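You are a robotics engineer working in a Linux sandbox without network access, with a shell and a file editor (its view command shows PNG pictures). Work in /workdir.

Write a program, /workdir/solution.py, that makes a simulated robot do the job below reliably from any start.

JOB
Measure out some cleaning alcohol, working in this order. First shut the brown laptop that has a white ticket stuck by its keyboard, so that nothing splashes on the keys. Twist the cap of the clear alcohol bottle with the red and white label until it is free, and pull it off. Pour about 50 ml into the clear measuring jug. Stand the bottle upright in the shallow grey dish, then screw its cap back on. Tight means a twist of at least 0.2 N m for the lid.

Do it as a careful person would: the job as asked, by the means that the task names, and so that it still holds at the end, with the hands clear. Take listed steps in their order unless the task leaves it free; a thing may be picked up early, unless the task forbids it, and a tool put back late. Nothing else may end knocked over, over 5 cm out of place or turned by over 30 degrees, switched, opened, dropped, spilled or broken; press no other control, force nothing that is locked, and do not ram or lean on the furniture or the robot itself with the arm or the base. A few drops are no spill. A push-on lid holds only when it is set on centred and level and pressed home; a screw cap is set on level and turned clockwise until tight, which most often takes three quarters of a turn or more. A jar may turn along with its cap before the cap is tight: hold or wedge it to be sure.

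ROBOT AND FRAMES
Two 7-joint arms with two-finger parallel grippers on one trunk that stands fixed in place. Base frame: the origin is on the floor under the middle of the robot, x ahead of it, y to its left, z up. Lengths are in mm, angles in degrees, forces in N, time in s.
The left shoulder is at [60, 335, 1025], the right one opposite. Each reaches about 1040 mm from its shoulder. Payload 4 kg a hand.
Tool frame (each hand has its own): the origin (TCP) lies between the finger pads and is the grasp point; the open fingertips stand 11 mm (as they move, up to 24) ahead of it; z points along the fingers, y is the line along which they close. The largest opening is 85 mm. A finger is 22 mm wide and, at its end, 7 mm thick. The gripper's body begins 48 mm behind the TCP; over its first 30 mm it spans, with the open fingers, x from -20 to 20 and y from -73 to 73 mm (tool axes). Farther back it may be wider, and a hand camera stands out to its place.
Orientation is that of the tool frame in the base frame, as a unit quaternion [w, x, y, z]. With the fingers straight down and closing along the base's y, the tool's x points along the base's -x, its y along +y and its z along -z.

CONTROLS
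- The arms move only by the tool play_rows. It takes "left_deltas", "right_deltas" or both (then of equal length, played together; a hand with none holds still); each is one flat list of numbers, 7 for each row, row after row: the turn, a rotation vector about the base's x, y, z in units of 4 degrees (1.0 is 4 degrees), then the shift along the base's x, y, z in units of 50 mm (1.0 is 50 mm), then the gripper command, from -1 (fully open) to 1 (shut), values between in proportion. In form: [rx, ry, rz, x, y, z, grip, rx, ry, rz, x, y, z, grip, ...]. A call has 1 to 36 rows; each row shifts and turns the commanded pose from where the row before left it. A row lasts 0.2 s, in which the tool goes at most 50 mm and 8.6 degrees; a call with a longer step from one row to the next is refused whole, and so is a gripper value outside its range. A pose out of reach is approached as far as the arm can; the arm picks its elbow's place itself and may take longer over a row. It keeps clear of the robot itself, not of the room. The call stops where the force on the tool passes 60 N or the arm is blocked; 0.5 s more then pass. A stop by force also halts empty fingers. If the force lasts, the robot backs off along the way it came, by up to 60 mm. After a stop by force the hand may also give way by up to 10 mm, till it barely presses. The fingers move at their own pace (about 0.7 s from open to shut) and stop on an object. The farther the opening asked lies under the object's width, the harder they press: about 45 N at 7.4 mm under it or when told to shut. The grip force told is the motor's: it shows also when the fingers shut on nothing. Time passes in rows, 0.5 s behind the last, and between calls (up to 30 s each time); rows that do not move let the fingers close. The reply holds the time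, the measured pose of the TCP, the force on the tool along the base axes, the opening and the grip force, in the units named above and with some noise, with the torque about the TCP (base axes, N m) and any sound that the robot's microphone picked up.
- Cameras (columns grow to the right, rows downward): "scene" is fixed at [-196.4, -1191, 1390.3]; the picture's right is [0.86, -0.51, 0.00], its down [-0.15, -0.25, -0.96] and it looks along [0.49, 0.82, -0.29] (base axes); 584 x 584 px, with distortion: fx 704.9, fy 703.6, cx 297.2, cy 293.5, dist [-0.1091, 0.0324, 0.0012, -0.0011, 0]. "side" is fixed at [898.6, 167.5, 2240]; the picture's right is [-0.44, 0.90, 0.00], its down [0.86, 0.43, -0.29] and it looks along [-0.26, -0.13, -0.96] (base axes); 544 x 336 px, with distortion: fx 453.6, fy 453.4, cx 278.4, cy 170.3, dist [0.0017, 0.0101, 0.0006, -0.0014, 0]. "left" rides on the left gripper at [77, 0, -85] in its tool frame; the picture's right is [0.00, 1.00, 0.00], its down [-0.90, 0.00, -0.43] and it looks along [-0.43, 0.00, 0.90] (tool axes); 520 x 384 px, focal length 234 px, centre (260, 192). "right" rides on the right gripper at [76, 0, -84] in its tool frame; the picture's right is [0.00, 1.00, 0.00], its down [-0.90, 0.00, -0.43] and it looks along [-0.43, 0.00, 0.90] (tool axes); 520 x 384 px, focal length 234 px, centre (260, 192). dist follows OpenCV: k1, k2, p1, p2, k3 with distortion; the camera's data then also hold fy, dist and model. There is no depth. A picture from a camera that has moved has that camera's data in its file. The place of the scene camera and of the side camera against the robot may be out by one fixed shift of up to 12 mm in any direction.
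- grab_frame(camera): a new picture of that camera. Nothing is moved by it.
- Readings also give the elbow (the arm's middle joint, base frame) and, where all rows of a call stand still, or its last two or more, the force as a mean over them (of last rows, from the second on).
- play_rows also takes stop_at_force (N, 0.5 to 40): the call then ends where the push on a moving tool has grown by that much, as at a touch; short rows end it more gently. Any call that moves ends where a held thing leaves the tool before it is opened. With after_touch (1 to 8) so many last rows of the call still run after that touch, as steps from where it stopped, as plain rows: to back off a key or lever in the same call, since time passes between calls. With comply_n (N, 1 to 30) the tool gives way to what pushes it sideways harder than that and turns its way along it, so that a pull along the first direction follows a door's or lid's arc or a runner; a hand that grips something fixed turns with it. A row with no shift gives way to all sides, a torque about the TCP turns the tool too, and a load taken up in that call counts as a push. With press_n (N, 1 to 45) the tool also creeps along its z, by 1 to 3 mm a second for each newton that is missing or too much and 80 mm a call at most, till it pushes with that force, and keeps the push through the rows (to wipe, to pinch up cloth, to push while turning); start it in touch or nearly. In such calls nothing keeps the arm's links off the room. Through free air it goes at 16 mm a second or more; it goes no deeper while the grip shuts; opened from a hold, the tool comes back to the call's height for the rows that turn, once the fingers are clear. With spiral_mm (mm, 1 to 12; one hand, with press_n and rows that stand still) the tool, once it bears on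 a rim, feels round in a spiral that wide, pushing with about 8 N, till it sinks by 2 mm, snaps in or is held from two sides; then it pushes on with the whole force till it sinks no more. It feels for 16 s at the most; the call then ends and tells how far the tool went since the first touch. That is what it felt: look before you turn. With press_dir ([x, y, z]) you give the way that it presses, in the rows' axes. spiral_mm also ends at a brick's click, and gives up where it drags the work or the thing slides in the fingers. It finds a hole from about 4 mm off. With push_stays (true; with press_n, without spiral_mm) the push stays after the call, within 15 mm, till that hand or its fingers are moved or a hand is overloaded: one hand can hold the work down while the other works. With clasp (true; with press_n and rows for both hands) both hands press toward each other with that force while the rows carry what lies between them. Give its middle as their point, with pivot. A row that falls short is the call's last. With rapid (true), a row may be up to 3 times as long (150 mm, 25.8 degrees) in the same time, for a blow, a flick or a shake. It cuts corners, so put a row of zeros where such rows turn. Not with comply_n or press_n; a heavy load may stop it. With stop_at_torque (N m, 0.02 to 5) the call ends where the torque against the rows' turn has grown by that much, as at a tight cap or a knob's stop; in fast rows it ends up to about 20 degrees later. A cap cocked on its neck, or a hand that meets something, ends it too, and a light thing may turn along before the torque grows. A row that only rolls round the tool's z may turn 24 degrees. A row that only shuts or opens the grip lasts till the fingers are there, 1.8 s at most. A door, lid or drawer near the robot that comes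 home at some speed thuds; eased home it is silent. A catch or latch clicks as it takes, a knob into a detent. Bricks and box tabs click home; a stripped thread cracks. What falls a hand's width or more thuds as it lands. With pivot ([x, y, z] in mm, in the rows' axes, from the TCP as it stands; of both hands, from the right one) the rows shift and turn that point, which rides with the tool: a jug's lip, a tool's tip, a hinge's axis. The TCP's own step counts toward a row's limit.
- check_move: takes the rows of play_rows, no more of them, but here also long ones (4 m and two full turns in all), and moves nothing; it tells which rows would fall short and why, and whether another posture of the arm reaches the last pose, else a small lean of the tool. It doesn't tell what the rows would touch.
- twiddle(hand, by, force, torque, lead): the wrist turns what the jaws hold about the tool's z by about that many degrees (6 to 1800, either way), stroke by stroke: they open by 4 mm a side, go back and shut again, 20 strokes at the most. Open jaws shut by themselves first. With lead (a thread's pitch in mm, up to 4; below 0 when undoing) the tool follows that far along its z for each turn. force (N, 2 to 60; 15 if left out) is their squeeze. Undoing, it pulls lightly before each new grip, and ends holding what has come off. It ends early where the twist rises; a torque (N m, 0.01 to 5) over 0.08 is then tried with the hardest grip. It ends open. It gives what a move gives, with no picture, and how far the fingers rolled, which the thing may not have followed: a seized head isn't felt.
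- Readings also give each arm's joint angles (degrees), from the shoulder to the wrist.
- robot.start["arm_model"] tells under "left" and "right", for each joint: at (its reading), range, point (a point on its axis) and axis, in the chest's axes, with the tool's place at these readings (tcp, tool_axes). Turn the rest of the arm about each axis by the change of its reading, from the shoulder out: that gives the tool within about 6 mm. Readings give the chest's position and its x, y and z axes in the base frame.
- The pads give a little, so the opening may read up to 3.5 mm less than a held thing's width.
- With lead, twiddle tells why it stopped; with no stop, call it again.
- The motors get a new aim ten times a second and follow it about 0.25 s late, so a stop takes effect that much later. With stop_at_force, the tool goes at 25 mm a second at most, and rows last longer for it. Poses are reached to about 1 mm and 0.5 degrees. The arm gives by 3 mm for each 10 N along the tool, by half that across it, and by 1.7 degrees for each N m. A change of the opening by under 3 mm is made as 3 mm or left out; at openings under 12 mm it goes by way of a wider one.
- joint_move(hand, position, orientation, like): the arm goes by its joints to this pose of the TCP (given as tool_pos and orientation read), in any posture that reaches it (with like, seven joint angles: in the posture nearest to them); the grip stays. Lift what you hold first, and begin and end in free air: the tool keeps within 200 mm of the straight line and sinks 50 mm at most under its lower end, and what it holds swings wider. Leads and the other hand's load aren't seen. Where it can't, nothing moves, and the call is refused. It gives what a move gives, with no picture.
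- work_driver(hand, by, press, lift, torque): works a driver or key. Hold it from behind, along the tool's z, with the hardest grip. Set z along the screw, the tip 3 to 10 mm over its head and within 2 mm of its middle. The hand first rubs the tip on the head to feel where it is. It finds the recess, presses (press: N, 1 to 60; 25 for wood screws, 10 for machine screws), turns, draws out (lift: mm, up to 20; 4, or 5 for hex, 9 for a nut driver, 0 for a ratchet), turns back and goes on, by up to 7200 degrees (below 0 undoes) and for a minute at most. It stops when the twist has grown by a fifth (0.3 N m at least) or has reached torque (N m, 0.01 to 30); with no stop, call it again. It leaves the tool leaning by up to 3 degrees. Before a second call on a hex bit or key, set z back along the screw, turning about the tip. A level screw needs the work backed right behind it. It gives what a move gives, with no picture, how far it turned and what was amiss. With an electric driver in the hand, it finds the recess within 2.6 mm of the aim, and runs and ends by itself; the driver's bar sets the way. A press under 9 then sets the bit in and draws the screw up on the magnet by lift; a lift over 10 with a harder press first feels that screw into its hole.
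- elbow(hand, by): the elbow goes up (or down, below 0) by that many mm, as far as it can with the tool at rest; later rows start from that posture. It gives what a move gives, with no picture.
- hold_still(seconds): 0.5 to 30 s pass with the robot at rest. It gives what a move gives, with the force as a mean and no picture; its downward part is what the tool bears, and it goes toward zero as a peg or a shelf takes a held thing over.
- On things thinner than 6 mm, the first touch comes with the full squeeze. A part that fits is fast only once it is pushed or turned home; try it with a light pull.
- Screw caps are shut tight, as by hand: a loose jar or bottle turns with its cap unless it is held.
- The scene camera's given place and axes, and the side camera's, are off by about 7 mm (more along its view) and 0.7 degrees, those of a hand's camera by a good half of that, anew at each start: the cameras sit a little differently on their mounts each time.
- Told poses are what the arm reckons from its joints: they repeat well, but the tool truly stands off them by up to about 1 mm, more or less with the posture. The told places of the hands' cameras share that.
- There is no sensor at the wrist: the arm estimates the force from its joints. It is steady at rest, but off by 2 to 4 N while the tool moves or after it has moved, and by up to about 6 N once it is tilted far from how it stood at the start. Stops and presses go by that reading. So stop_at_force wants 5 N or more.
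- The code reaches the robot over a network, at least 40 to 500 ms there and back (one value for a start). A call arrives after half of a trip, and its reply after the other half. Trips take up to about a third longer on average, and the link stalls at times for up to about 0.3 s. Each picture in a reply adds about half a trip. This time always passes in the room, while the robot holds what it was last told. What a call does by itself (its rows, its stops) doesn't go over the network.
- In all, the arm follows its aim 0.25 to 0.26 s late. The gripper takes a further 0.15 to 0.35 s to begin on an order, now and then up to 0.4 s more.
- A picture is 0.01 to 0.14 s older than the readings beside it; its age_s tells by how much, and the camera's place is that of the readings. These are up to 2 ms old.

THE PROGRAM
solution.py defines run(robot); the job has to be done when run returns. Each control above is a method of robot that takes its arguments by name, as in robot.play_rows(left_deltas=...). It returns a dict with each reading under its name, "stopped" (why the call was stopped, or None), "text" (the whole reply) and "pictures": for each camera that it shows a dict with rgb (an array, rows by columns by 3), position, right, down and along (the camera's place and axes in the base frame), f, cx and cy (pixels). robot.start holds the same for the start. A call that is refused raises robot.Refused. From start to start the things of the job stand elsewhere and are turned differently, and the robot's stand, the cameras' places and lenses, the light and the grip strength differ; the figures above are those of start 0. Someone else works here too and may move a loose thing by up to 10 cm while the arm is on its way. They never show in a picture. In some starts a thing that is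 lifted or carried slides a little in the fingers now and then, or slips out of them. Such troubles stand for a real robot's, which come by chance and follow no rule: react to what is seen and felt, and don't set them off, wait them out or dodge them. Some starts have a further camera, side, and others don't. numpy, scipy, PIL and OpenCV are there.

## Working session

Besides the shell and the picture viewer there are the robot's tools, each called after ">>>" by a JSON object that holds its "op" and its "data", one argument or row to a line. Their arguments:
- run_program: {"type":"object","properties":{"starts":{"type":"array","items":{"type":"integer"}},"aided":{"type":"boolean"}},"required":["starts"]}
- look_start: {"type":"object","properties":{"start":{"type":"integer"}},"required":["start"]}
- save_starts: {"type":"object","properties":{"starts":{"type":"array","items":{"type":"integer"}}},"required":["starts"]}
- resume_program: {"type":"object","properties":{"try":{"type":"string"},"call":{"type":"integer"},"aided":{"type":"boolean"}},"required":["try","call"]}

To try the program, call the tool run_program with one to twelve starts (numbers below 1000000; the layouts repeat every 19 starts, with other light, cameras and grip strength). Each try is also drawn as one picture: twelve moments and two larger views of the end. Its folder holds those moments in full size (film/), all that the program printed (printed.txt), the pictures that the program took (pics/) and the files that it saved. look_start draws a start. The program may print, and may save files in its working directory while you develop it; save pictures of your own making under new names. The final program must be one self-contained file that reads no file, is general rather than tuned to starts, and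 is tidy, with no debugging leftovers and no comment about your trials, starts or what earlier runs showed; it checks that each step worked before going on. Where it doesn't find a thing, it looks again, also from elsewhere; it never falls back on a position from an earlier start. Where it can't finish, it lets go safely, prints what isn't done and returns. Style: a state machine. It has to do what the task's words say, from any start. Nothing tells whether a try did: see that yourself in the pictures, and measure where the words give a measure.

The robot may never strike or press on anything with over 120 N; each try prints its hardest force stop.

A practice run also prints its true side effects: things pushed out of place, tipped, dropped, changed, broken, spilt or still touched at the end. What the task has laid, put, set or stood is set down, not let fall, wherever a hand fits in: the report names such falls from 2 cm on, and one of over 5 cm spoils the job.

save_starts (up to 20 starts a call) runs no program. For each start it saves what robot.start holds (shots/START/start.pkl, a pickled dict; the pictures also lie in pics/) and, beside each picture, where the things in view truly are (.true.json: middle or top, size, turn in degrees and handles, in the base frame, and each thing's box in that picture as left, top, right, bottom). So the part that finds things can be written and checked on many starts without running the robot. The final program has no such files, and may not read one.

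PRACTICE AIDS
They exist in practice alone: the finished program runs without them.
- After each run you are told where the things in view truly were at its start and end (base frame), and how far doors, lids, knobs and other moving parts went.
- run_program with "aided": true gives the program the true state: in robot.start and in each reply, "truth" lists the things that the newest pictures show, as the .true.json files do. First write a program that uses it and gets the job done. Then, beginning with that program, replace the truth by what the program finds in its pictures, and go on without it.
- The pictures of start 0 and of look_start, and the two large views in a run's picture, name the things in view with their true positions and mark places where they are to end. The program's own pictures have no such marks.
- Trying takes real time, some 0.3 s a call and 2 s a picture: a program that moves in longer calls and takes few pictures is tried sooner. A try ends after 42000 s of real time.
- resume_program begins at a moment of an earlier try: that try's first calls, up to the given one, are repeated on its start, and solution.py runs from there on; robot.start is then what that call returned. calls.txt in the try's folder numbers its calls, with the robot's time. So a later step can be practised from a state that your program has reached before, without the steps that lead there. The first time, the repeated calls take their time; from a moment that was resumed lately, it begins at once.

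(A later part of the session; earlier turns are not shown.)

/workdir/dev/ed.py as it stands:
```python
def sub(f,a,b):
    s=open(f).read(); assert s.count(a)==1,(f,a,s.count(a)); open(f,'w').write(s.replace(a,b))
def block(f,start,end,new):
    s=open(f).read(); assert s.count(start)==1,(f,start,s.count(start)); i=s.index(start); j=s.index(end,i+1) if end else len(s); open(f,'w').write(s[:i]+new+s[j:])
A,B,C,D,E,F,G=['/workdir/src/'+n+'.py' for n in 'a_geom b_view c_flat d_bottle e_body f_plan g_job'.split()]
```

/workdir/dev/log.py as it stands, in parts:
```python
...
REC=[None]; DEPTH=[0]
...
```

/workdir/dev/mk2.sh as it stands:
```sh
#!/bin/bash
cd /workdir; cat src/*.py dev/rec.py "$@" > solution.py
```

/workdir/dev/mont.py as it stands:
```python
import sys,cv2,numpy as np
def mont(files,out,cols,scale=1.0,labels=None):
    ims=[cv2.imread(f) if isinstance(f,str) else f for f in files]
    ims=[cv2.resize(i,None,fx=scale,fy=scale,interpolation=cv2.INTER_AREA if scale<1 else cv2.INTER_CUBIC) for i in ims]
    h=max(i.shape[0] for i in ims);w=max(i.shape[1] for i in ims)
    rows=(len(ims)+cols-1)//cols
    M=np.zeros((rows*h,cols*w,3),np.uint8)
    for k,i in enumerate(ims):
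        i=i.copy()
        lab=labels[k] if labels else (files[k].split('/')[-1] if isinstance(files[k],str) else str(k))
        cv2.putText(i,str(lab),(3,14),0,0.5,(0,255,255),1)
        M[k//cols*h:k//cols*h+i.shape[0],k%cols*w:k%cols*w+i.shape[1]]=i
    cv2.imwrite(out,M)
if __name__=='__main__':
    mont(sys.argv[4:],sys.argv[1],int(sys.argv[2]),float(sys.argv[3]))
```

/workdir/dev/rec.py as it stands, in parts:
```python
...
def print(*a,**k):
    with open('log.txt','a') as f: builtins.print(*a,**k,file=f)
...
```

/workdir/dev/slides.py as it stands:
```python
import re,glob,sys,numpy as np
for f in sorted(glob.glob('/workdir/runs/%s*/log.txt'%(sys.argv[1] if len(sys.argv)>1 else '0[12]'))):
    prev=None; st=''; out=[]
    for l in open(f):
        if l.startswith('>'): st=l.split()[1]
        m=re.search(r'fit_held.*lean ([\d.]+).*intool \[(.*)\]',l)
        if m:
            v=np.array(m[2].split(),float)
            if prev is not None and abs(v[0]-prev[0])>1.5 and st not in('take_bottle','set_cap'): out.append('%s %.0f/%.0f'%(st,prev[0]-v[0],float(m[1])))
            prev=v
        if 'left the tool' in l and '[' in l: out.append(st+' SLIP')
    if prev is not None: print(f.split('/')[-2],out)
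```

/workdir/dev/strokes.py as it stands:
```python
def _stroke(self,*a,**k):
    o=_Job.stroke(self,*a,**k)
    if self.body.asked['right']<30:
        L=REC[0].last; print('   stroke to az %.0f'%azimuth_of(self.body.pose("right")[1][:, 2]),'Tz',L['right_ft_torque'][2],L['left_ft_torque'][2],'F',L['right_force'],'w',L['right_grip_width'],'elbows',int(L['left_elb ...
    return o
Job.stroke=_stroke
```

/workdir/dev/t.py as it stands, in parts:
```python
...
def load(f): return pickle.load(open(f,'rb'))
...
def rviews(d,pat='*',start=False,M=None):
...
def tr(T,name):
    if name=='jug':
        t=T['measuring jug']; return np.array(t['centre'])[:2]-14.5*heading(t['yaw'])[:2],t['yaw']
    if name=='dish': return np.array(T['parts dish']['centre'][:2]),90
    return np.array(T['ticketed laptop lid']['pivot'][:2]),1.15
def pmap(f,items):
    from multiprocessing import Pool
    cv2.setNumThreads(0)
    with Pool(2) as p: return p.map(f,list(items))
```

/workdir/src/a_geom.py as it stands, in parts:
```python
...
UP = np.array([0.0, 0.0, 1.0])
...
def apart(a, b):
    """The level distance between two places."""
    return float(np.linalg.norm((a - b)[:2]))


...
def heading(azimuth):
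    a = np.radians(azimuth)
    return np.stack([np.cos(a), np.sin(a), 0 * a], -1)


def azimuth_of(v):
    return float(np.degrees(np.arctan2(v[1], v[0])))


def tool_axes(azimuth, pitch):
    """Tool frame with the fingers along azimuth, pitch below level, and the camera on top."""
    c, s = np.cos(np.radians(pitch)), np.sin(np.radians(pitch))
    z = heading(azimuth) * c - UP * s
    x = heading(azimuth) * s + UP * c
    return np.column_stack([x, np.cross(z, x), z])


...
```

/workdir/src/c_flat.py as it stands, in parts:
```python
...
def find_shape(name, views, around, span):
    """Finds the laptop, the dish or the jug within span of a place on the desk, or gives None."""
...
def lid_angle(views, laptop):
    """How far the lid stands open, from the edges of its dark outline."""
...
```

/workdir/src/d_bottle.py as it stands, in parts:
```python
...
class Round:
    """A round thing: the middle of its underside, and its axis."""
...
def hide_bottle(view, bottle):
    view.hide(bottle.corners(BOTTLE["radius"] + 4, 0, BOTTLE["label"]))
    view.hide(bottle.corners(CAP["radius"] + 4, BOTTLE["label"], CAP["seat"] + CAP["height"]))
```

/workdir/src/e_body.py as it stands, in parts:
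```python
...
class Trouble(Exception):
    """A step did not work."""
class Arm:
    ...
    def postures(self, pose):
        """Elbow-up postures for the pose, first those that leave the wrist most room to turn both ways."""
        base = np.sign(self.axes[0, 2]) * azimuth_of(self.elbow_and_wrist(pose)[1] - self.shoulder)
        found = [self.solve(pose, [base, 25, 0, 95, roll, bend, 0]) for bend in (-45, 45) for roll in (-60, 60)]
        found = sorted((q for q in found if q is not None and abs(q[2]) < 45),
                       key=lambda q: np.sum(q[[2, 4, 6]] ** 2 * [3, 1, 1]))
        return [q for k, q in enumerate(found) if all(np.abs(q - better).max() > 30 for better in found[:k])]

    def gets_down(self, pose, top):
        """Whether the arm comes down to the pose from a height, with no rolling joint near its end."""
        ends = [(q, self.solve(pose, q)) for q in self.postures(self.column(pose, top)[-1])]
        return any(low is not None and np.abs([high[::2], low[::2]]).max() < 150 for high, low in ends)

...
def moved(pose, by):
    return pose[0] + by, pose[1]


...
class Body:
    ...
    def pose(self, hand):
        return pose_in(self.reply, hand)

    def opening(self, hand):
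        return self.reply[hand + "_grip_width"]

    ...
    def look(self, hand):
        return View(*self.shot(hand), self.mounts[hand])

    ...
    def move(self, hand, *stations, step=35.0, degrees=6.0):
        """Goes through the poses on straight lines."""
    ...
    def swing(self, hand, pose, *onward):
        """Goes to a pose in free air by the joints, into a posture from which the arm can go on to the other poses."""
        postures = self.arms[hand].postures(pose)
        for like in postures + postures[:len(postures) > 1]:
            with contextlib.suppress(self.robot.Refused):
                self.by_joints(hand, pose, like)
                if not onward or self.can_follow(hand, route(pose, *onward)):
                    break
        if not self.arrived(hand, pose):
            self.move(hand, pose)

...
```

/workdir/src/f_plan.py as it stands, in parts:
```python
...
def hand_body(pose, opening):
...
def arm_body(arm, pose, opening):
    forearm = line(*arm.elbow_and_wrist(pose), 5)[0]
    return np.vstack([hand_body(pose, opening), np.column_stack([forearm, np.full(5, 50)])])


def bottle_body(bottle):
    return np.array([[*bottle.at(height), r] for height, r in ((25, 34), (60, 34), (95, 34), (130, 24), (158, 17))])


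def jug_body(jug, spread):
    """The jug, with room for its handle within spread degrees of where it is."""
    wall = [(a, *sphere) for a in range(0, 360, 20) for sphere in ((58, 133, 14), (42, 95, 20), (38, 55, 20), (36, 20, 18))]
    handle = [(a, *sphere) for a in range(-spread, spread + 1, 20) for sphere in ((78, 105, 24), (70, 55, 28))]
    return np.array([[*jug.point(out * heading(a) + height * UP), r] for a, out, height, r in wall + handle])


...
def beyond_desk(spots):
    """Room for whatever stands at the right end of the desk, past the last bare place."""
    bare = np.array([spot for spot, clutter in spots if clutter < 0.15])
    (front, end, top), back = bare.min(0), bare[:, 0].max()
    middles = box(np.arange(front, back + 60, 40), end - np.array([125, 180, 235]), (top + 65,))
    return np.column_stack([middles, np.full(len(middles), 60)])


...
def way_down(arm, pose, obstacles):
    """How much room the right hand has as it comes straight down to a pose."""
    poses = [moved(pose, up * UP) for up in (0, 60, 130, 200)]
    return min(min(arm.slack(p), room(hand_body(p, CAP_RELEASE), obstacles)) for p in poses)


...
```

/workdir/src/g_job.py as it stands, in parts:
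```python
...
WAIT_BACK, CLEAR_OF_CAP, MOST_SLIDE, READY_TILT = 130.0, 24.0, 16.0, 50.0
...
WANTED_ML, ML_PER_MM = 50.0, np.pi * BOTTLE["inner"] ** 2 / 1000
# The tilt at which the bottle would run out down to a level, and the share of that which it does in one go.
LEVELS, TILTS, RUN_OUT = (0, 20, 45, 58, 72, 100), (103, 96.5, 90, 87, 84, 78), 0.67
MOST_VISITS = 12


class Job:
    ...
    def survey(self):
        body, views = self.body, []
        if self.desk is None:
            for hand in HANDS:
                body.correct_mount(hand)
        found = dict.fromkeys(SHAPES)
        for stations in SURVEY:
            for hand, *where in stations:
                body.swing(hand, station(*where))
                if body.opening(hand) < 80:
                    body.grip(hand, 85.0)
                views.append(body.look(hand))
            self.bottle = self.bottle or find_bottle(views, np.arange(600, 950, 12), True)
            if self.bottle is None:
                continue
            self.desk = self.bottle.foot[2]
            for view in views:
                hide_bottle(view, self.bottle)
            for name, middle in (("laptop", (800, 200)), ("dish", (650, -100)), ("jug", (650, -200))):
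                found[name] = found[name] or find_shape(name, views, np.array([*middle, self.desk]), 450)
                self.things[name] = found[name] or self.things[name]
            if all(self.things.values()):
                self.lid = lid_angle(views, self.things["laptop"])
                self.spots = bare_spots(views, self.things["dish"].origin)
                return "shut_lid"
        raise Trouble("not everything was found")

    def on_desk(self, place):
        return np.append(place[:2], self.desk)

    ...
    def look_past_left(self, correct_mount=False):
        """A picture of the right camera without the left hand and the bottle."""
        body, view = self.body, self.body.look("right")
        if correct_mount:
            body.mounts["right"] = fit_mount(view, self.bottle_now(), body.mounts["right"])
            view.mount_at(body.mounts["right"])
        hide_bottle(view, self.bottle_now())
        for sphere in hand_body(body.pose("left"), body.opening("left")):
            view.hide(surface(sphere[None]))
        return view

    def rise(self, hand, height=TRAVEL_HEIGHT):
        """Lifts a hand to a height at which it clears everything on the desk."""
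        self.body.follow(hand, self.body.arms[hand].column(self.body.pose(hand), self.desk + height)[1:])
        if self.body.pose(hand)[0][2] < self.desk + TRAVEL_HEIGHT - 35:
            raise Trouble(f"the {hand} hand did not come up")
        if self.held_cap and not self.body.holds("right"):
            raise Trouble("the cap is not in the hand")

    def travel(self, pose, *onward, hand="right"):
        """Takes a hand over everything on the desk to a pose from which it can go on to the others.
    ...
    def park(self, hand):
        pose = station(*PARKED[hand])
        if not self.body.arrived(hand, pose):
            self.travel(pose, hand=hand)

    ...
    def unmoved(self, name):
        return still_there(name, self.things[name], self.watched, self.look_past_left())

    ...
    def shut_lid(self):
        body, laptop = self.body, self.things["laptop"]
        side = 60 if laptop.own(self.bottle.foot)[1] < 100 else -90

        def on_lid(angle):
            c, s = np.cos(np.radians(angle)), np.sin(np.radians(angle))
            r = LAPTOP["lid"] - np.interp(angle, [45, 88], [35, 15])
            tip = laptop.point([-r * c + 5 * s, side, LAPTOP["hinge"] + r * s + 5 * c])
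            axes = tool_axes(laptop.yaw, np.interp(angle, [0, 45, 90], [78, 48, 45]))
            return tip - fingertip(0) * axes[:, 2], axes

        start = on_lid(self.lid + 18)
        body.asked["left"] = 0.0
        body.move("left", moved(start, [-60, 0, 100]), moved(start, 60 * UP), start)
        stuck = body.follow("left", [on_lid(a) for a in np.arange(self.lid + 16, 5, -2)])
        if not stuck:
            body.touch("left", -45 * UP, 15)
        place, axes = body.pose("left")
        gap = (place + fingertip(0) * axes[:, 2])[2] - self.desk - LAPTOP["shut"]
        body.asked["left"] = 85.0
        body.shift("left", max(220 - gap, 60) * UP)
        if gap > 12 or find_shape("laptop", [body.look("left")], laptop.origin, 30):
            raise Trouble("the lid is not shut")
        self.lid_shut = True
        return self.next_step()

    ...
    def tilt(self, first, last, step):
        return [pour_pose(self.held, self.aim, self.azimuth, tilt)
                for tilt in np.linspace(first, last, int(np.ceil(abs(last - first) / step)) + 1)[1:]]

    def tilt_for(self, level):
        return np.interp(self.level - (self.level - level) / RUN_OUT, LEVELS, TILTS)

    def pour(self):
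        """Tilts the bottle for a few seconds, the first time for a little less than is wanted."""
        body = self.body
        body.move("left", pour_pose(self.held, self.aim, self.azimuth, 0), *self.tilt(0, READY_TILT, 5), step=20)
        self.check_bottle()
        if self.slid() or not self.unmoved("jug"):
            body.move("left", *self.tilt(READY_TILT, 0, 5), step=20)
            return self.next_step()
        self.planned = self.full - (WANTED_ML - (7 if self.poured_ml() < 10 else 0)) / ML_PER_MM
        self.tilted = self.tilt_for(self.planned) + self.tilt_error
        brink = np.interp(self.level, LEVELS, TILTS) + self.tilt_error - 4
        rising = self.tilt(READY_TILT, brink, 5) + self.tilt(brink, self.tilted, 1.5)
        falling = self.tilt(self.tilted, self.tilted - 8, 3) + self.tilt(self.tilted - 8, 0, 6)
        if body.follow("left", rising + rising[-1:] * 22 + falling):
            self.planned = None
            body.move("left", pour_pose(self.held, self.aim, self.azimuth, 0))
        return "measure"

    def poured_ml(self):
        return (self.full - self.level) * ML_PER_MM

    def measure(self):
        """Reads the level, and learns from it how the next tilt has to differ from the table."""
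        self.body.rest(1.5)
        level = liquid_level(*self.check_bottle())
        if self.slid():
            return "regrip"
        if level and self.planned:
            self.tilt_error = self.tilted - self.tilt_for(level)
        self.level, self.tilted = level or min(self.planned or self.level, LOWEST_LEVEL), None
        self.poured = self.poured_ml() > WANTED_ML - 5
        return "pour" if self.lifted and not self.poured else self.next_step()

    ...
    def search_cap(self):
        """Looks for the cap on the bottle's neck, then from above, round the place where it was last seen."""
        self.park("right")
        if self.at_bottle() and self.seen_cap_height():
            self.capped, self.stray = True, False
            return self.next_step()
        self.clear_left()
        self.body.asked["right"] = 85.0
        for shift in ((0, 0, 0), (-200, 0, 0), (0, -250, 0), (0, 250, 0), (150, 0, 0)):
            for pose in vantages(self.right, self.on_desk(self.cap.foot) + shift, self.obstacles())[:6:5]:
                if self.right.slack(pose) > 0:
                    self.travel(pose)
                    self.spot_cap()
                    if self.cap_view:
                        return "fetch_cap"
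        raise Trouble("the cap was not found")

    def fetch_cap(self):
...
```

View /workdir/view/a.png

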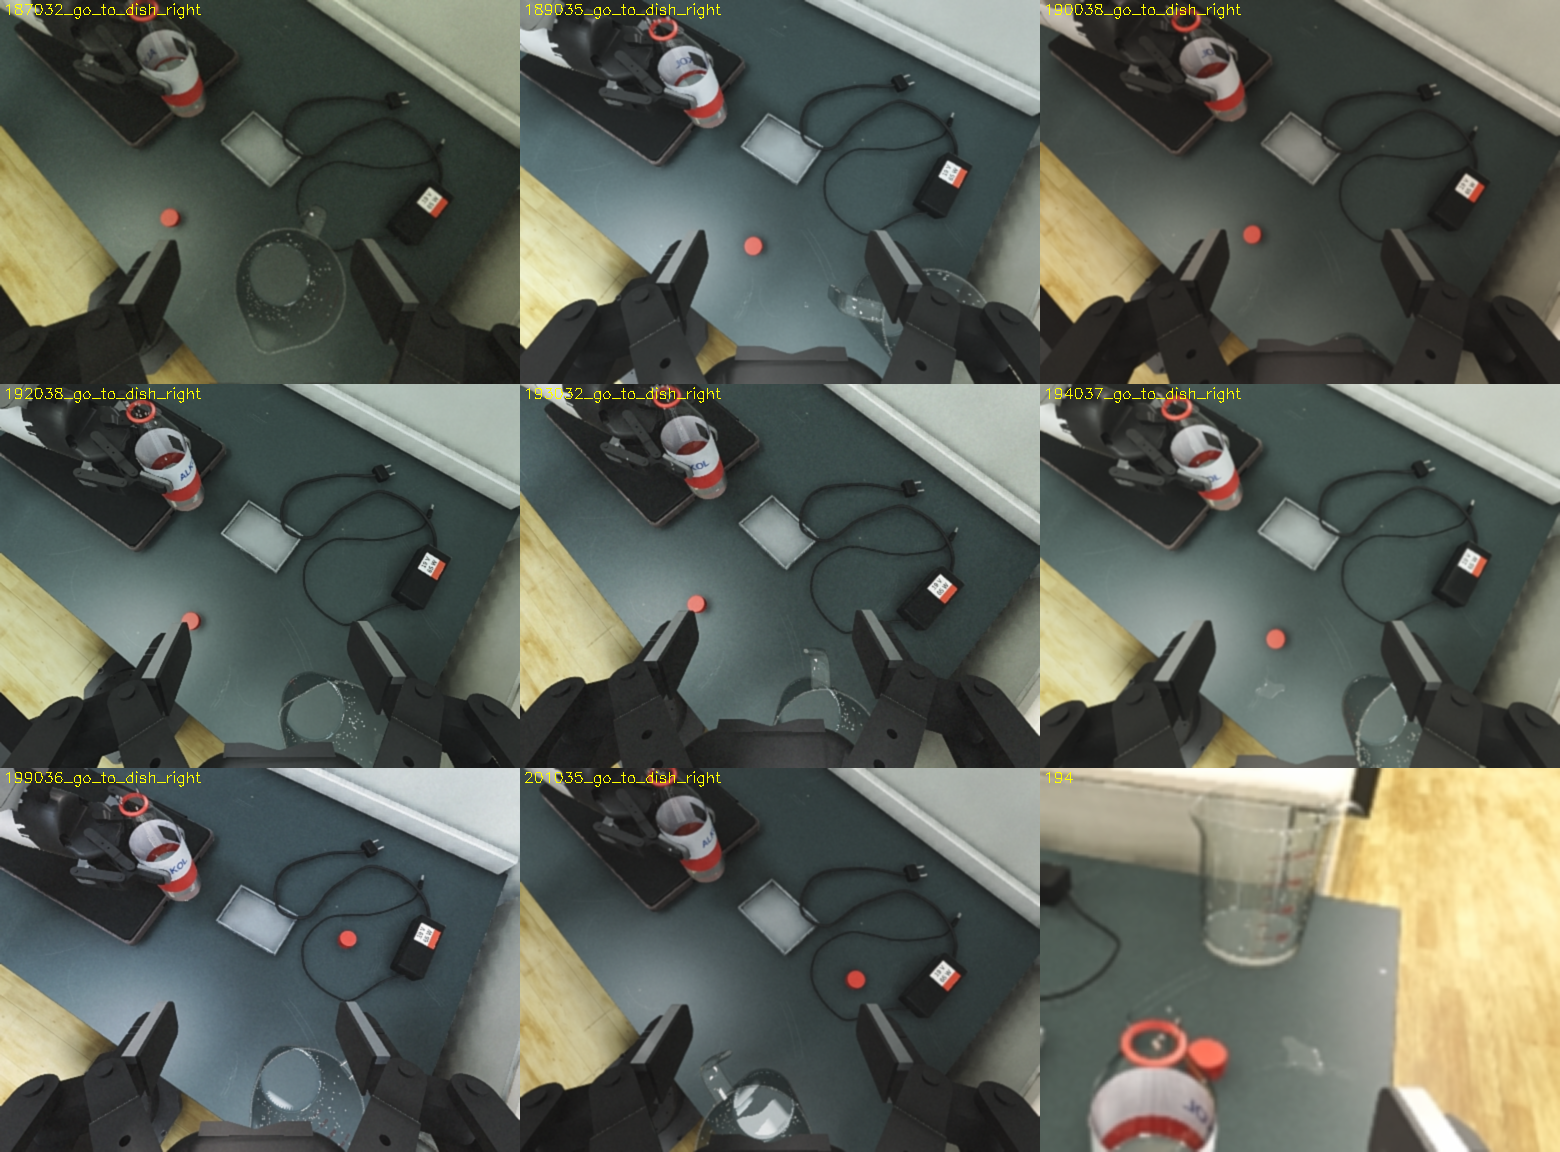

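```bash
cd /workdir; for s in 187 189 190 192 193 194 199 201; do echo == $s $(grep -m1 cap_height runs/024_start$s/log.txt); sed -n '/> tighten/,$p' runs/024_start$s/log.txt | grep 'stroke to\|cap_height\|torque' | sed -E 's/ F \[.*w ([0-9.]+).*/ w \1/; s/.*torque.*/STOP/; s/ *#[0-9]+ cap_height +/h /; s/ *stroke to //' | tr '\n' ';'; echo; done
```

```text
== 187 #9 cap_height 155.1
h 158.1 ;az -23 Tz -0.19 -0.51 w 29.2;h 157.1 ;az -22 Tz -0.1 -0.21 w 29.6;h 156.2 ;az -22 Tz 0.17 -0.61 w 29.2;h 155.2 ;STOP;az 62 Tz -0.19 -0.35 w 29.2;h 155.1 ;
== 189 #9 cap_height 155.1
h 158.2 ;az -27 Tz -0.02 0.49 w 29.2;h 156.8 ;az -27 Tz -0.01 0.35 w 29.2;h 155.8 ;az -26 Tz 0.33 0.14 w 29.2;h 155.2 ;STOP;az 58 Tz -0.05 0.51 w 29.2;h 155.2 ;
== 190 #9 cap_height 155.1
h 158.1 ;az -27 Tz 0.35 -0.66 w 29.0;h 157.0 ;az -27 Tz 0.29 -0.8 w 29.0;h 156.0 ;STOP;az -19 Tz 0.23 -0.59 w 29.0;h 155.2 ;STOP;az 40 Tz -0.2 -0.53 w 29.0;h 155.1 ;
== 192 #9 cap_height 155.1
h 158.2 ;az -31 Tz 0.02 0.52 w 29.5;h 157.2 ;az -31 Tz 0.03 0.32 w 29.2;h 156.2 ;az -31 Tz 0.21 -0.11 w 29.5;h 155.1 ;STOP;az 51 Tz -0.33 0.53 w 29.2;h 155.2 ;
== 193 #9 cap_height 155.1
h 158.1 ;az -21 Tz 0.41 -0.77 w 29.1;h 157.1 ;az -21 Tz 0.29 -0.63 w 29.7;h 156.1 ;az -20 Tz 0.6 -1.02 w 29.1;h 155.1 ;STOP;az 29 Tz 0.22 -0.55 w 29.1;h 155.1 ;
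== 194 #9 cap_height 155.1
h 158.2 ;az -32 Tz 0.2 0.09 w 29.2;h 157.2 ;az -32 Tz 0.05 0.15 w 29.2;h 156.2 ;az -31 Tz 0.41 -0.26 w 29.2;h 155.2 ;STOP;az 48 Tz -0.04 0.07 w 29.2;h 155.2 ;
== 199 #9 cap_height 155.2
h 158.2 ;az -31 Tz -0.01 -0.12 w 29.7;h 157.2 ;az -31 Tz 0.04 -0.24 w 29.1;h 156.2 ;az -30 Tz 0.49 -0.74 w 29.7;h 155.2 ;STOP;az 54 Tz -0.27 -0.09 w 29.1;h 155.2 ;
== 201 #9 cap_height 155.2
h 158.2 ;az -21 Tz 0.2 -0.49 w 29.3;h 157.3 ;az -21 Tz 0.23 -0.82 w 29.7;h 156.3 ;STOP;az -19 Tz -0.11 -0.61 w 29.3;h 155.1 ;STOP;az 63 Tz -0.4 -0.35 w 29.3;h 155.1 ;
```

```bash
cd /workdir; python3 dev/slides.py 01; python3 dev/slides.py 020;  python3 dev/slides.py 022; python3 dev/slides.py 023; diff <(grep -n 'BOTTLE_GRIP' old/src_1420/*.py | cut -d: -f3-) <(grep -n 'BOTTLE_GRIP' src/*.py | cut -d: -f3-); grep -h 'fit_held' runs/024_start187/log.txt | cut -c1-120
```

```text
013_start124 []
013_start125 ['uncap 2/2', 'go_to_dish -2/0']
013_start126 []
013_start127 []
017_start141 []
017_start143 []
017_start145 []
017_start150 []
020_start146 []
020_start148 []
020_start153 ['measure 4/3']
020_start160 ['measure 5/3', 'measure 2/3', 'go_to_dish 2/1', 'stand_bottle 5/2']
022_start158 []
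022_start159 []
022_start161 []
022_start165 []
022_start166 ['stand_bottle 3/3']
022_start167 ['put_cap_down SLIP', 'measure 2/1']
022_start168 ['put_cap_down SLIP', 'go_to_jug 5/3']
022_start172 ['go_to_jug 11/4']
023_start176 ['go_to_jug 5/2', 'go_to_jug 3/1']
023_start180 []
023_start182 []
023_start186 ['go_to_dish 2/2']
  #9 fit_held  R[461.8 152.6 760.4] lean 0.4 err [-0.  -0.   0.4] intool [-78.7  -0.4  16.1]
  #10 fit_held  R[461.8 152.6 760.4] lean 0.4 err [-0.  -0.   0.4] intool [-78.7  -0.4  16.1]
  #12 fit_held  R[461.6 152.3 760.3] lean 0.2 err [0.7 0.  0.3] intool [-78.7  -0.5  16.6]
  #13 fit_held  R[461.2 152.6 760.3] lean 0.4 err [0.3 0.  0.3] intool [-78.7  -0.5  16.4]
  #14 fit_held  R[461.2 152.2 760.4] lean 0.2 err [ 0.1 -0.   0.4] intool [-78.6  -0.5  16.5]
  #15 fit_held  R[461.5 152.2 760.2] lean 0.3 err [ 0.3 -0.2  0.2] intool [-78.7  -0.5  16.5]
  #19 fit_held  R[462.4 152.8 949.5] lean 0.3 err [ 0.1 -0.6 -0.5] intool [-78.9  -0.5  16.6]
  #24 fit_held  R[461.  151.8 760.2] lean 0.3 err [ 0.2 -0.6  0.1] intool [-78.9  -0.2  16.4]
  #26 fit_held  R[461.1 151.  949.5] lean 0.1 err [ 0.1 -0.2 -0.5] intool [-79.2  -0.3  16.9]
  #27 fit_held  R[ 637.9 -173.5  914.4] lean 0.4 err [ 1.  -1.1  0.4] intool [-79.2  -0.2  17. ]
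  #28 fit_held  R[ 684.6 -133.8  944.2] lean 49.7 err [-0.1 -0.4  0.6] intool [-78.9   0.2  16.2]
  #30 fit_held  R[ 639.9 -173.6  915.3] lean 0.4 err [ 0.7 -0.2  0.3] intool [-79.   -0.4  16.1]
  #31 fit_held  R[651.7  52.5 835.2] lean 0.1 err [-0.3 -0.4  0.2] intool [-78.9  -0.2  16.4]
  #33 fit_held  R[697.9 -69.9 820.5] lean 0.0 err [-0.   0.1  0.5] intool [-78.9  -0.4  16.3]
  #35 fit_held  R[698.9 -71.5 764.5] lean 0.0 err [-0.1 -0.4  0.5] intool [-78.9  -0.3  16.6]
  #43 fit_held  R[698.5 -71.5 764.4] lean 0.3 err [0.6 0.2 0.4] intool [-78.1  -0.4  15.9]
  #44 fit_held  R[698.5 -71.5 764.4] lean 0.3 err [0.6 0.1 0.4] intool [-78.1  -0.4  15.9]
  #46 fit_held  R[698.1 -71.3 764.5] lean 0.5 err [0.6 0.  0.5] intool [-78.1  -0.4  15.6]
  #47 fit_held  R[698.2 -71.1 764.4] lean 0.3 err [ 0.3 -0.5  0.4] intool [-78.   -0.5  15.8]
  #48 fit_held  R[698.1 -70.9 764.4] lean 0.5 err [0.4 0.4 0.4] intool [-78.1  -0.4  15.5]
  #49 fit_held  R[697.3 -70.6 764.6] lean 0.6 err [ 0.2 -0.5  0.6] intool [-78.   -0.4  15.5]
```

```bash
cd /workdir; cat > /tmp/t5.py <<'E'
import glob,pickle,numpy as np,os
for d in sorted(glob.glob('/workdir/runs/0[12]*')):
    P={};out=[]
    for f in sorted(glob.glob(d+'/[0-9]*.pkl')):
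        try: T=pickle.load(open(f,'rb'))['truth']
        except Exception: continue
        n=os.path.basename(f)
        for k in ('measuring jug','parts dish','ticketed laptop','alcohol bottle'):
            if k in T:
                c=np.array(T[k]['centre'])
                if k in P and np.linalg.norm(c-P[k])>4 and (k!='alcohol bottle' or int(n[:3])<10): out.append((n[:-4],k,(c-P[k]).tolist()))
                P[k]=c
    if out: print(d[-12:],out[:4])
E
python3 /tmp/t5.py
```

```text
016_start124 [('003_x_left', 'measuring jug', [0.0, -7.0, 0.0])]
017_start143 [('020_go_to_jug_right', 'measuring jug', [-26.0, 27.0, 0.0])]
017_start150 [('020_go_to_jug_right', 'measuring jug', [-3.0, 8.0, 0.0])]
018_start150 [('005_x_left', 'alcohol bottle', [1.0, 0.0, 14.0]), ('006_x_left', 'alcohol bottle', [-1.0, 0.0, -4.0]), ('007_x_left', 'alcohol bottle', [1.0, 0.0, -4.0])]
023_start182 [('024_put_cap_down_right', 'measuring jug', [-2.0, -6.0, 0.0])]
```

```bash
cd /workdir; cat > /tmp/t6.py <<'E'
exec(open('/workdir/dev/t.py').read())
def job(d):
    V=rviews(d,'*survey_right'); v=V[1]; T=v.truth
    h=tr(T,'lap')[0]; hide_bottle(v,Round(np.array(T['alcohol bottle']['centre'])-84*UP))
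    t=time.time(); s=find_shape('laptop',[v],np.array([*h,760.])+[40,-50,0],130)
    return d[-3:],None if s is None else ((s.origin[:2]-h).round(),round(s.yaw,1)),round(time.time()-t,1)
for r in pmap(job,sorted(glob.glob('/workdir/runs/02[0234]_*'))): print(*r,end='; ')
E
python3 /tmp/t6.py
```

```text
146 (array([-0.,  1.]), 1.1) 0.5; 148 (array([3., 6.]), 0.7) 0.5; 153 (array([3., 4.]), 1.2) 0.5; 160 (array([2., 0.]), 0.8) 0.5; 158 (array([-5., -8.]), 0.9) 0.5; 159 (array([-2.,  6.]), 1.2) 0.5; 161 (array([-0.,  3.]), 0.9) 0.5; 165 (array([-1., -3.]), 1.0) 0.5; 166 (array([-11.,  -6.]), 1.8) 0.5; 167 (array([-8.,  9.]), 1.5) 0.5; 168 (array([ 2., -1.]), 0.7) 0.5; 172 (array([2., 3.]), 0.8) 0.5; 176 (array([-1.,  1.]), 1.1) 0.5; 180 (array([-4., -7.]), 1.1) 0.5; 182 None 0.6; 186 (array([ 6., -2.]), 0.6) 0.5; 187 (array([-4.,  1.]), 1.2) 0.5; 189 (array([ 4., -5.]), 0.7) 0.5; 190 (array([ 0., -4.]), 1.0) 0.5; 192 (array([-4.,  2.]), 1.6) 0.5; 193 (array([-5., -2.]), 1.3) 0.5; 194 (array([10.,  3.]), 0.3) 0.5; 199 (array([-1., -2.]), 0.8) 0.5; 201 (array([136., -53.]), -30.0) 0.6; 
```

```bash
cd /workdir; cp -r src old/src_1800; python3 - <<'E'
exec(open('/workdir/dev/ed.py').read())
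sub(G,'''# The tilt at which the bottle would run out down to a level, and the share of that which it does in one go.
LEVELS, TILTS, RUN_OUT = (0, 20, 45, 58, 72, 100), (103, 96.5, 90, 87, 84, 78), 0.67
MOST_VISITS = 12
''','''RUN_OUT = 0.67  # the share of what stands above the lip that runs out in one go
MOST_VISITS = 15


def brink(level):
    """The tilt at which liquid that stands this high in the upright bottle comes to the lip."""
    return 99.7 - 0.222 * level
''')
sub(G,"return np.interp(self.level - (self.level - level) / RUN_OUT, LEVELS, TILTS)","return brink(self.level - (self.level - level) / RUN_OUT)")
sub(G,'"""Tilts the bottle for a few seconds, the first time for a little less than is wanted."""','"""Tilts the bottle for a few seconds, just so far that what is still wanted runs out."""')
sub(G,"self.planned = self.full - (WANTED_ML - (7 if self.poured_ml() < 10 else 0)) / ML_PER_MM","self.planned = self.full - WANTED_ML / ML_PER_MM")
sub(G,'''        brink = np.interp(self.level, LEVELS, TILTS) + self.tilt_error - 4
        rising = self.tilt(READY_TILT, brink, 5) + self.tilt(brink, self.tilted, 1.5)
''','''        dry = brink(self.level) + self.tilt_error - 4
        rising = self.tilt(READY_TILT, dry, 5) + self.tilt(dry, self.tilted, 1.5)
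''')
sub(G,"has to differ from the table","has to differ from the rule")
sub(G,'''                self.lid = lid_angle(views, self.things["laptop"])
''','''                self.watched = views[-1] if self.lid is None else None
                self.lid = lid_angle(views, self.things["laptop"])
''')
sub(G,'''        body.move("left", moved(start, [-60, 0, 100]), moved(start, 60 * UP), start)
''','''        over = moved(start, [-60, 0, 100])
        body.move("left", over, moved(start, 60 * UP))
        if self.watched and not self.unmoved("laptop"):
            body.move("left", over)
            return "survey"
        body.move("left", start)
''')
sub(G,'''        for sphere in hand_body(body.pose("left"), body.opening("left")):
''','''        for sphere in arm_body(self.left, body.pose("left"), body.opening("left")):
''')
sub(G,"without the left hand and the bottle","without the left arm and the bottle")
sub(G,'''        raise Trouble("the cap was not found")
''','''        print("The cap was not found on the desk.")
        return "give_up"
''')
sub(E,'''        postures = self.arms[hand].postures(pose)
        for like in postures + postures[:len(postures) > 1]:
''','''        postures = self.arms[hand].postures(pose)
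        if len(postures) > 1:
            postures.append(postures[0])  # if none will do, it ends in the best
        for like in postures:
''')
E
cat > dev/jugpic.py <<'E'
def _jugpic(self):
    tag=REC[0].tag; REC[0].tag='jugpic'
    jug=self.on_desk(self.things['jug'].origin); nat=azimuth_of(jug-self.right.shoulder)
    obs=np.vstack([bottle_body(self.bottle),bottle_body(Round(self.on_desk(self.things['dish'].origin))),beyond_desk(self.spots),jug_body(self.things['jug'],20)])
    P=[(jug-back*heading(a)+45*UP,tool_axes(a,22)) for a in nat+np.arange(-80,81,10) for back in (130,160)]
    P=[p for p in P if way_down(self.right,p,obs)>12 and self.right.gets_down(p,1100)]
    if P:
        p=min(P,key=lambda p:apart(p[0],jug)+0.3*abs(azimuth_of(p[1][:,2])-nat))
        self.body.asked['right']=85.; self.travel(p); self.body.look('right'); self.rise('right')
    REC[0].tag=tag
def _wrap(name):
    f=getattr(Job,name)
    def g(self):
        o=f(self)
        if self.lid_shut:
            try: self.park('left'); _jugpic(self)
            except Trouble as e: print('jugpic',e)
        return o
    setattr(Job,name,g)
_wrap('shut_lid'); _wrap('let_go')
E
dev/mk2.sh dev/log.py dev/strokes.py dev/jugpic.py; python3 -c "import solution"; for n in 202 203 204 205 206 207 208 209 210 211 212 213; do echo -n "$n:$((100+(n-100)%19)) "; done
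```

```text
202:107 203:108 204:109 205:110 206:111 207:112 208:113 209:114 210:115 211:116 212:117 213:118 
```

>>> {"op": "run_program", "data": {
  "starts": [196,197,198,200,202,203,204,207],
  "aided": true
}}

```text
start 196: the program ran to its end; ended at 477 s after 224 calls; force stops 0; side effects: none; picture: runs/025_start196/film.png
truly, at the start (base frame, mm): ticketed laptop lid middle [859.0, 294.0, 914.0], turned to 70.0 degrees (shut 0.0, open 112.0); alcohol bottle middle [546.0, -43.0, 844.0], turned 178.0 degrees; measuring jug middle [722.0, -329.0, 832.0], turned 18.0 degrees; parts dish middle [800.0, -70.0, 766.0], turned 90.0 degrees; lid middle [546.0, -43.0, 923.0], turned 178.0 degrees
truly, at the end (base frame, mm): ticketed laptop lid middle [768.0, 292.0, 786.0], turned to -0.0 degrees (shut 0.0, open 112.0); alcohol bottle middle [799.0, -70.0, 848.0], turned -177.0 degrees; measuring jug middle [722.0, -329.0, 832.0], turned 18.0 degrees; parts dish middle [800.0, -70.0, 766.0], turned 90.0 degrees; lid middle [799.0, -70.0, 927.0], turned -107.0 degrees; charger lead middle [851.0, -244.0, 763.0]; laptop charger middle [900.0, -350.0, 775.0], turned 0.0 degrees; mains lead middle [950.0, -171.0, 771.0]
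truly, parts that move: ticketed laptop lid turns from 0 (shut) to 112 (open) degrees: 70 at the start, -0 to 70 on the way, -0 at the end; ticketed laptop test button slides from 0 (shut) to 2 (open) mm: -0 at the start, -0 to -0 on the way, -0 at the end; right desk top drawer slides from 0 (shut) to 430 (open) mm: 0 at the start, 0 to 0 on the way, 0 at the end; right desk second drawer slides from 0 (shut) to 430 (open) mm: 0 at the start, 0 to 0 on the way, 0 at the end

start 197: the program ran to its end; ended at 597 s after 241 calls; force stops 0; side effects: none; picture: runs/025_start197/film.png
truly, at the start (base frame, mm): ticketed laptop lid middle [859.0, 244.0, 914.0], turned to 70.0 degrees (shut 0.0, open 112.0); alcohol bottle middle [698.0, -58.0, 844.0], turned -165.0 degrees; measuring jug middle [542.0, -159.0, 832.0], turned -105.0 degrees; parts dish middle [800.0, -120.0, 766.0], turned 90.0 degrees; lid middle [698.0, -58.0, 923.0], turned -165.0 degrees
truly, at the end (base frame, mm): ticketed laptop lid middle [768.0, 242.0, 786.0], turned to -0.0 degrees (shut 0.0, open 112.0); alcohol bottle middle [701.0, -60.0, 844.0], turned -167.0 degrees; measuring jug middle [542.0, -159.0, 832.0], turned -105.0 degrees; parts dish middle [800.0, -120.0, 766.0], turned 90.0 degrees; lid middle [622.0, -341.0, 768.0], turned 141.0 degrees
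truly, parts that move: ticketed laptop lid turns from 0 (shut) to 112 (open) degrees: 70 at the start, -0 to 70 on the way, -0 at the end; ticketed laptop power button slides from 0 (shut) to 2 (open) mm: -0 at the start, -0 to -0 on the way, -0 at the end; ticketed laptop test button slides from 0 (shut) to 2 (open) mm: -0 at the start, -0 to -0 on the way, -0 at the end; right desk top drawer slides from 0 (shut) to 430 (open) mm: 0 at the start, 0 to 0 on the way, 0 at the end; right desk second drawer slides from 0 (shut) to 430 (open) mm: 0 at the start, 0 to 0 on the way, 0 at the end

start 198: the program ran to its end; ended at 503 s after 224 calls; force stops 0; side effects: none; picture: runs/025_start198/film.png
truly, at the start (base frame, mm): ticketed laptop lid middle [809.0, 344.0, 914.0], turned to 70.0 degrees (shut 0.0, open 112.0); alcohol bottle middle [493.0, 25.0, 844.0], turned 3.0 degrees; measuring jug middle [563.0, -182.0, 832.0], turned 139.0 degrees; parts dish middle [750.0, -20.0, 766.0], turned 90.0 degrees; lid middle [493.0, 25.0, 923.0], turned 3.0 degrees
truly, at the end (base frame, mm): ticketed laptop lid middle [718.0, 342.0, 786.0], turned to -0.0 degrees (shut 0.0, open 112.0); alcohol bottle middle [750.0, -23.0, 848.0], turned 4.0 degrees; measuring jug middle [563.0, -182.0, 832.0], turned 139.0 degrees; parts dish middle [750.0, -20.0, 766.0], turned 90.0 degrees; lid middle [750.0, -23.0, 927.0], turned 70.0 degrees; charger lead middle [799.0, -200.0, 763.0]
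truly, parts that move: ticketed laptop lid turns from 0 (shut) to 112 (open) degrees: 70 at the start, -0 to 70 on the way, -0 at the end; ticketed laptop power button slides from 0 (shut) to 2 (open) mm: -0 at the start, -0 to -0 on the way, -0 at the end; ticketed laptop test button slides from 0 (shut) to 2 (open) mm: -0 at the start, -0 to -0 on the way, -0 at the end; right desk top drawer slides from 0 (shut) to 430 (open) mm: 0 at the start, 0 to 0 on the way, 0 at the end; right desk second drawer slides from 0 (shut) to 430 (open) mm: 0 at the start, 0 to 0 on the way, 0 at the end

start 200: the program ran to its end; ended at 542 s after 241 calls; force stops 0; side effects: none; picture: runs/025_start200/film.png
truly, at the start (base frame, mm): ticketed laptop lid middle [909.0, 244.0, 914.0], turned to 70.0 degrees (shut 0.0, open 112.0); alcohol bottle middle [579.0, -6.0, 844.0], turned -59.0 degrees; measuring jug middle [797.0, -401.0, 832.0], turned 89.0 degrees; parts dish middle [850.0, -120.0, 766.0], turned 90.0 degrees; lid middle [579.0, -6.0, 923.0], turned -59.0 degrees
truly, at the end (base frame, mm): ticketed laptop lid middle [818.0, 242.0, 786.0], turned to -0.0 degrees (shut 0.0, open 112.0); alcohol bottle middle [847.0, -117.0, 848.0], turned -57.0 degrees; measuring jug middle [771.0, -374.0, 832.0], turned 88.0 degrees; parts dish middle [850.0, -120.0, 766.0], turned 90.0 degrees; lid middle [847.0, -117.0, 927.0], turned 17.0 degrees; charger lead middle [901.0, -297.0, 763.0]; laptop charger middle [950.0, -400.0, 775.0], turned 0.0 degrees
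truly, parts that move: ticketed laptop lid turns from 0 (shut) to 112 (open) degrees: 70 at the start, -0 to 70 on the way, -0 at the end; ticketed laptop power button slides from 0 (shut) to 2 (open) mm: -0 at the start, -0 to -0 on the way, -0 at the end; ticketed laptop test button slides from 0 (shut) to 2 (open) mm: -0 at the start, -0 to -0 on the way, -0 at the end; right desk top drawer slides from 0 (shut) to 430 (open) mm: 0 at the start, 0 to 0 on the way, 0 at the end; right desk second drawer slides from 0 (shut) to 430 (open) mm: 0 at the start, 0 to 0 on the way, 0 at the end

start 202: the program ran to its end; ended at 447 s after 226 calls; force stops 0; side effects: none; picture: runs/025_start202/film.png
truly, at the start (base frame, mm): ticketed laptop lid middle [759.0, 144.0, 914.0], turned to 70.0 degrees (shut 0.0, open 112.0); alcohol bottle middle [566.0, -236.0, 844.0], turned -95.0 degrees; measuring jug middle [548.0, -444.0, 832.0], turned -65.0 degrees; parts dish middle [700.0, -220.0, 766.0], turned 90.0 degrees; lid middle [566.0, -236.0, 923.0], turned -95.0 degrees; computer mouse middle [588.0, 599.0, 777.0], turned -80.0 degrees
truly, at the end (base frame, mm): ticketed laptop lid middle [668.0, 142.0, 786.0], turned to -0.0 degrees (shut 0.0, open 112.0); alcohol bottle middle [703.0, -219.0, 848.0], turned -93.0 degrees; measuring jug middle [548.0, -444.0, 832.0], turned -65.0 degrees; parts dish middle [700.0, -220.0, 766.0], turned 90.0 degrees; lid middle [703.0, -219.0, 928.0], turned -3.0 degrees; charger lead middle [749.0, -400.0, 763.0]; laptop charger middle [800.0, -500.0, 775.0], turned 0.0 degrees
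truly, parts that move: ticketed laptop lid turns from 0 (shut) to 112 (open) degrees: 70 at the start, -0 to 70 on the way, -0 at the end; ticketed laptop power button slides from 0 (shut) to 2 (open) mm: -0 at the start, -0 to -0 on the way, -0 at the end; right desk top drawer slides from 0 (shut) to 430 (open) mm: 0 at the start, 0 to 0 on the way, 0 at the end; right desk second drawer slides from 0 (shut) to 430 (open) mm: 0 at the start, 0 to 0 on the way, 0 at the end

start 203: the program ran to its end; ended at 567 s after 305 calls; force stops 0; side effects: none; picture: runs/025_start203/film.png
truly, at the start (base frame, mm): ticketed laptop lid middle [909.0, 194.0, 914.0], turned to 70.0 degrees (shut 0.0, open 112.0); alcohol bottle middle [581.0, -114.0, 844.0], turned 44.0 degrees; measuring jug middle [654.0, -291.0, 832.0], turned -108.0 degrees; parts dish middle [850.0, -170.0, 766.0], turned 90.0 degrees; lid middle [581.0, -114.0, 923.0], turned 44.0 degrees
truly, at the end (base frame, mm): ticketed laptop lid middle [818.0, 192.0, 786.0], turned to -0.0 degrees (shut 0.0, open 112.0); alcohol bottle middle [849.0, -170.0, 848.0], turned 44.0 degrees; measuring jug middle [654.0, -291.0, 832.0], turned -108.0 degrees; parts dish middle [850.0, -170.0, 766.0], turned 90.0 degrees; lid middle [849.0, -170.0, 927.0], turned -32.0 degrees; charger lead middle [899.0, -350.0, 763.0]
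truly, parts that move: ticketed laptop lid turns from 0 (shut) to 112 (open) degrees: 70 at the start, -0 to 70 on the way, -0 at the end; ticketed laptop power button slides from 0 (shut) to 2 (open) mm: -0 at the start, -0 to -0 on the way, -0 at the end; ticketed laptop test button slides from 0 (shut) to 2 (open) mm: -0 at the start, -0 to -0 on the way, -0 at the end; right desk top drawer slides from 0 (shut) to 430 (open) mm: 0 at the start, 0 to 0 on the way, 0 at the end; right desk second drawer slides from 0 (shut) to 430 (open) mm: 0 at the start, 0 to 0 on the way, 0 at the end

start 204: the program ran to its end; ended at 458 s after 232 calls; force stops 0; side effects: none; picture: runs/025_start204/film.png
truly, at the start (base frame, mm): ticketed laptop lid middle [709.0, 144.0, 914.0], turned to 70.0 degrees (shut 0.0, open 112.0); alcohol bottle middle [406.0, -120.0, 844.0], turned -68.0 degrees; measuring jug middle [425.0, -446.0, 832.0], turned 63.0 degrees; parts dish middle [650.0, -220.0, 766.0], turned 90.0 degrees; lid middle [406.0, -120.0, 923.0], turned -68.0 degrees; computer mouse middle [538.0, 599.0, 777.0], turned -80.0 degrees
truly, at the end (base frame, mm): ticketed laptop lid middle [618.0, 142.0, 786.0], turned to -0.0 degrees (shut 0.0, open 112.0); alcohol bottle middle [412.0, -148.0, 844.0], turned -65.0 degrees; measuring jug middle [425.0, -446.0, 832.0], turned 63.0 degrees; parts dish middle [650.0, -220.0, 766.0], turned 90.0 degrees; lid middle [470.0, -200.0, 768.0], turned -49.0 degrees
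truly, parts that move: ticketed laptop lid turns from 0 (shut) to 112 (open) degrees: 70 at the start, -0 to 70 on the way, -0 at the end; right desk top drawer slides from 0 (shut) to 430 (open) mm: 0 at the start, 0 to 0 on the way, 0 at the end; right desk second drawer slides from 0 (shut) to 430 (open) mm: 0 at the start, 0 to 0 on the way, 0 at the end

start 207: the program ran to its end; ended at 558 s after 241 calls; force stops 0; side effects: none; picture: runs/025_start207/film.png
truly, at the start (base frame, mm): ticketed laptop lid middle [859.0, 194.0, 914.0], turned to 70.0 degrees (shut 0.0, open 112.0); alcohol bottle middle [571.0, -67.0, 844.0], turned -92.0 degrees; measuring jug middle [710.0, -458.0, 832.0], turned -120.0 degrees; parts dish middle [800.0, -170.0, 766.0], turned 90.0 degrees; lid middle [571.0, -67.0, 923.0], turned -92.0 degrees
truly, at the end (base frame, mm): ticketed laptop lid middle [768.0, 192.0, 786.0], turned to -0.0 degrees (shut 0.0, open 112.0); alcohol bottle middle [800.0, -170.0, 848.0], turned -91.0 degrees; measuring jug middle [712.0, -453.0, 832.0], turned -115.0 degrees; parts dish middle [800.0, -170.0, 766.0], turned 90.0 degrees; lid middle [800.0, -170.0, 927.0], turned -14.0 degrees; charger lead middle [852.0, -346.0, 763.0]; laptop charger middle [900.0, -450.0, 775.0], turned 0.0 degrees
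truly, parts that move: ticketed laptop lid turns from 0 (shut) to 112 (open) degrees: 70 at the start, -0 to 70 on the way, -0 at the end; right desk top drawer slides from 0 (shut) to 430 (open) mm: 0 at the start, 0 to 0 on the way, 0 at the end; right desk second drawer slides from 0 (shut) to 430 (open) mm: 0 at the start, 0 to 0 on the way, 0 at the end
```

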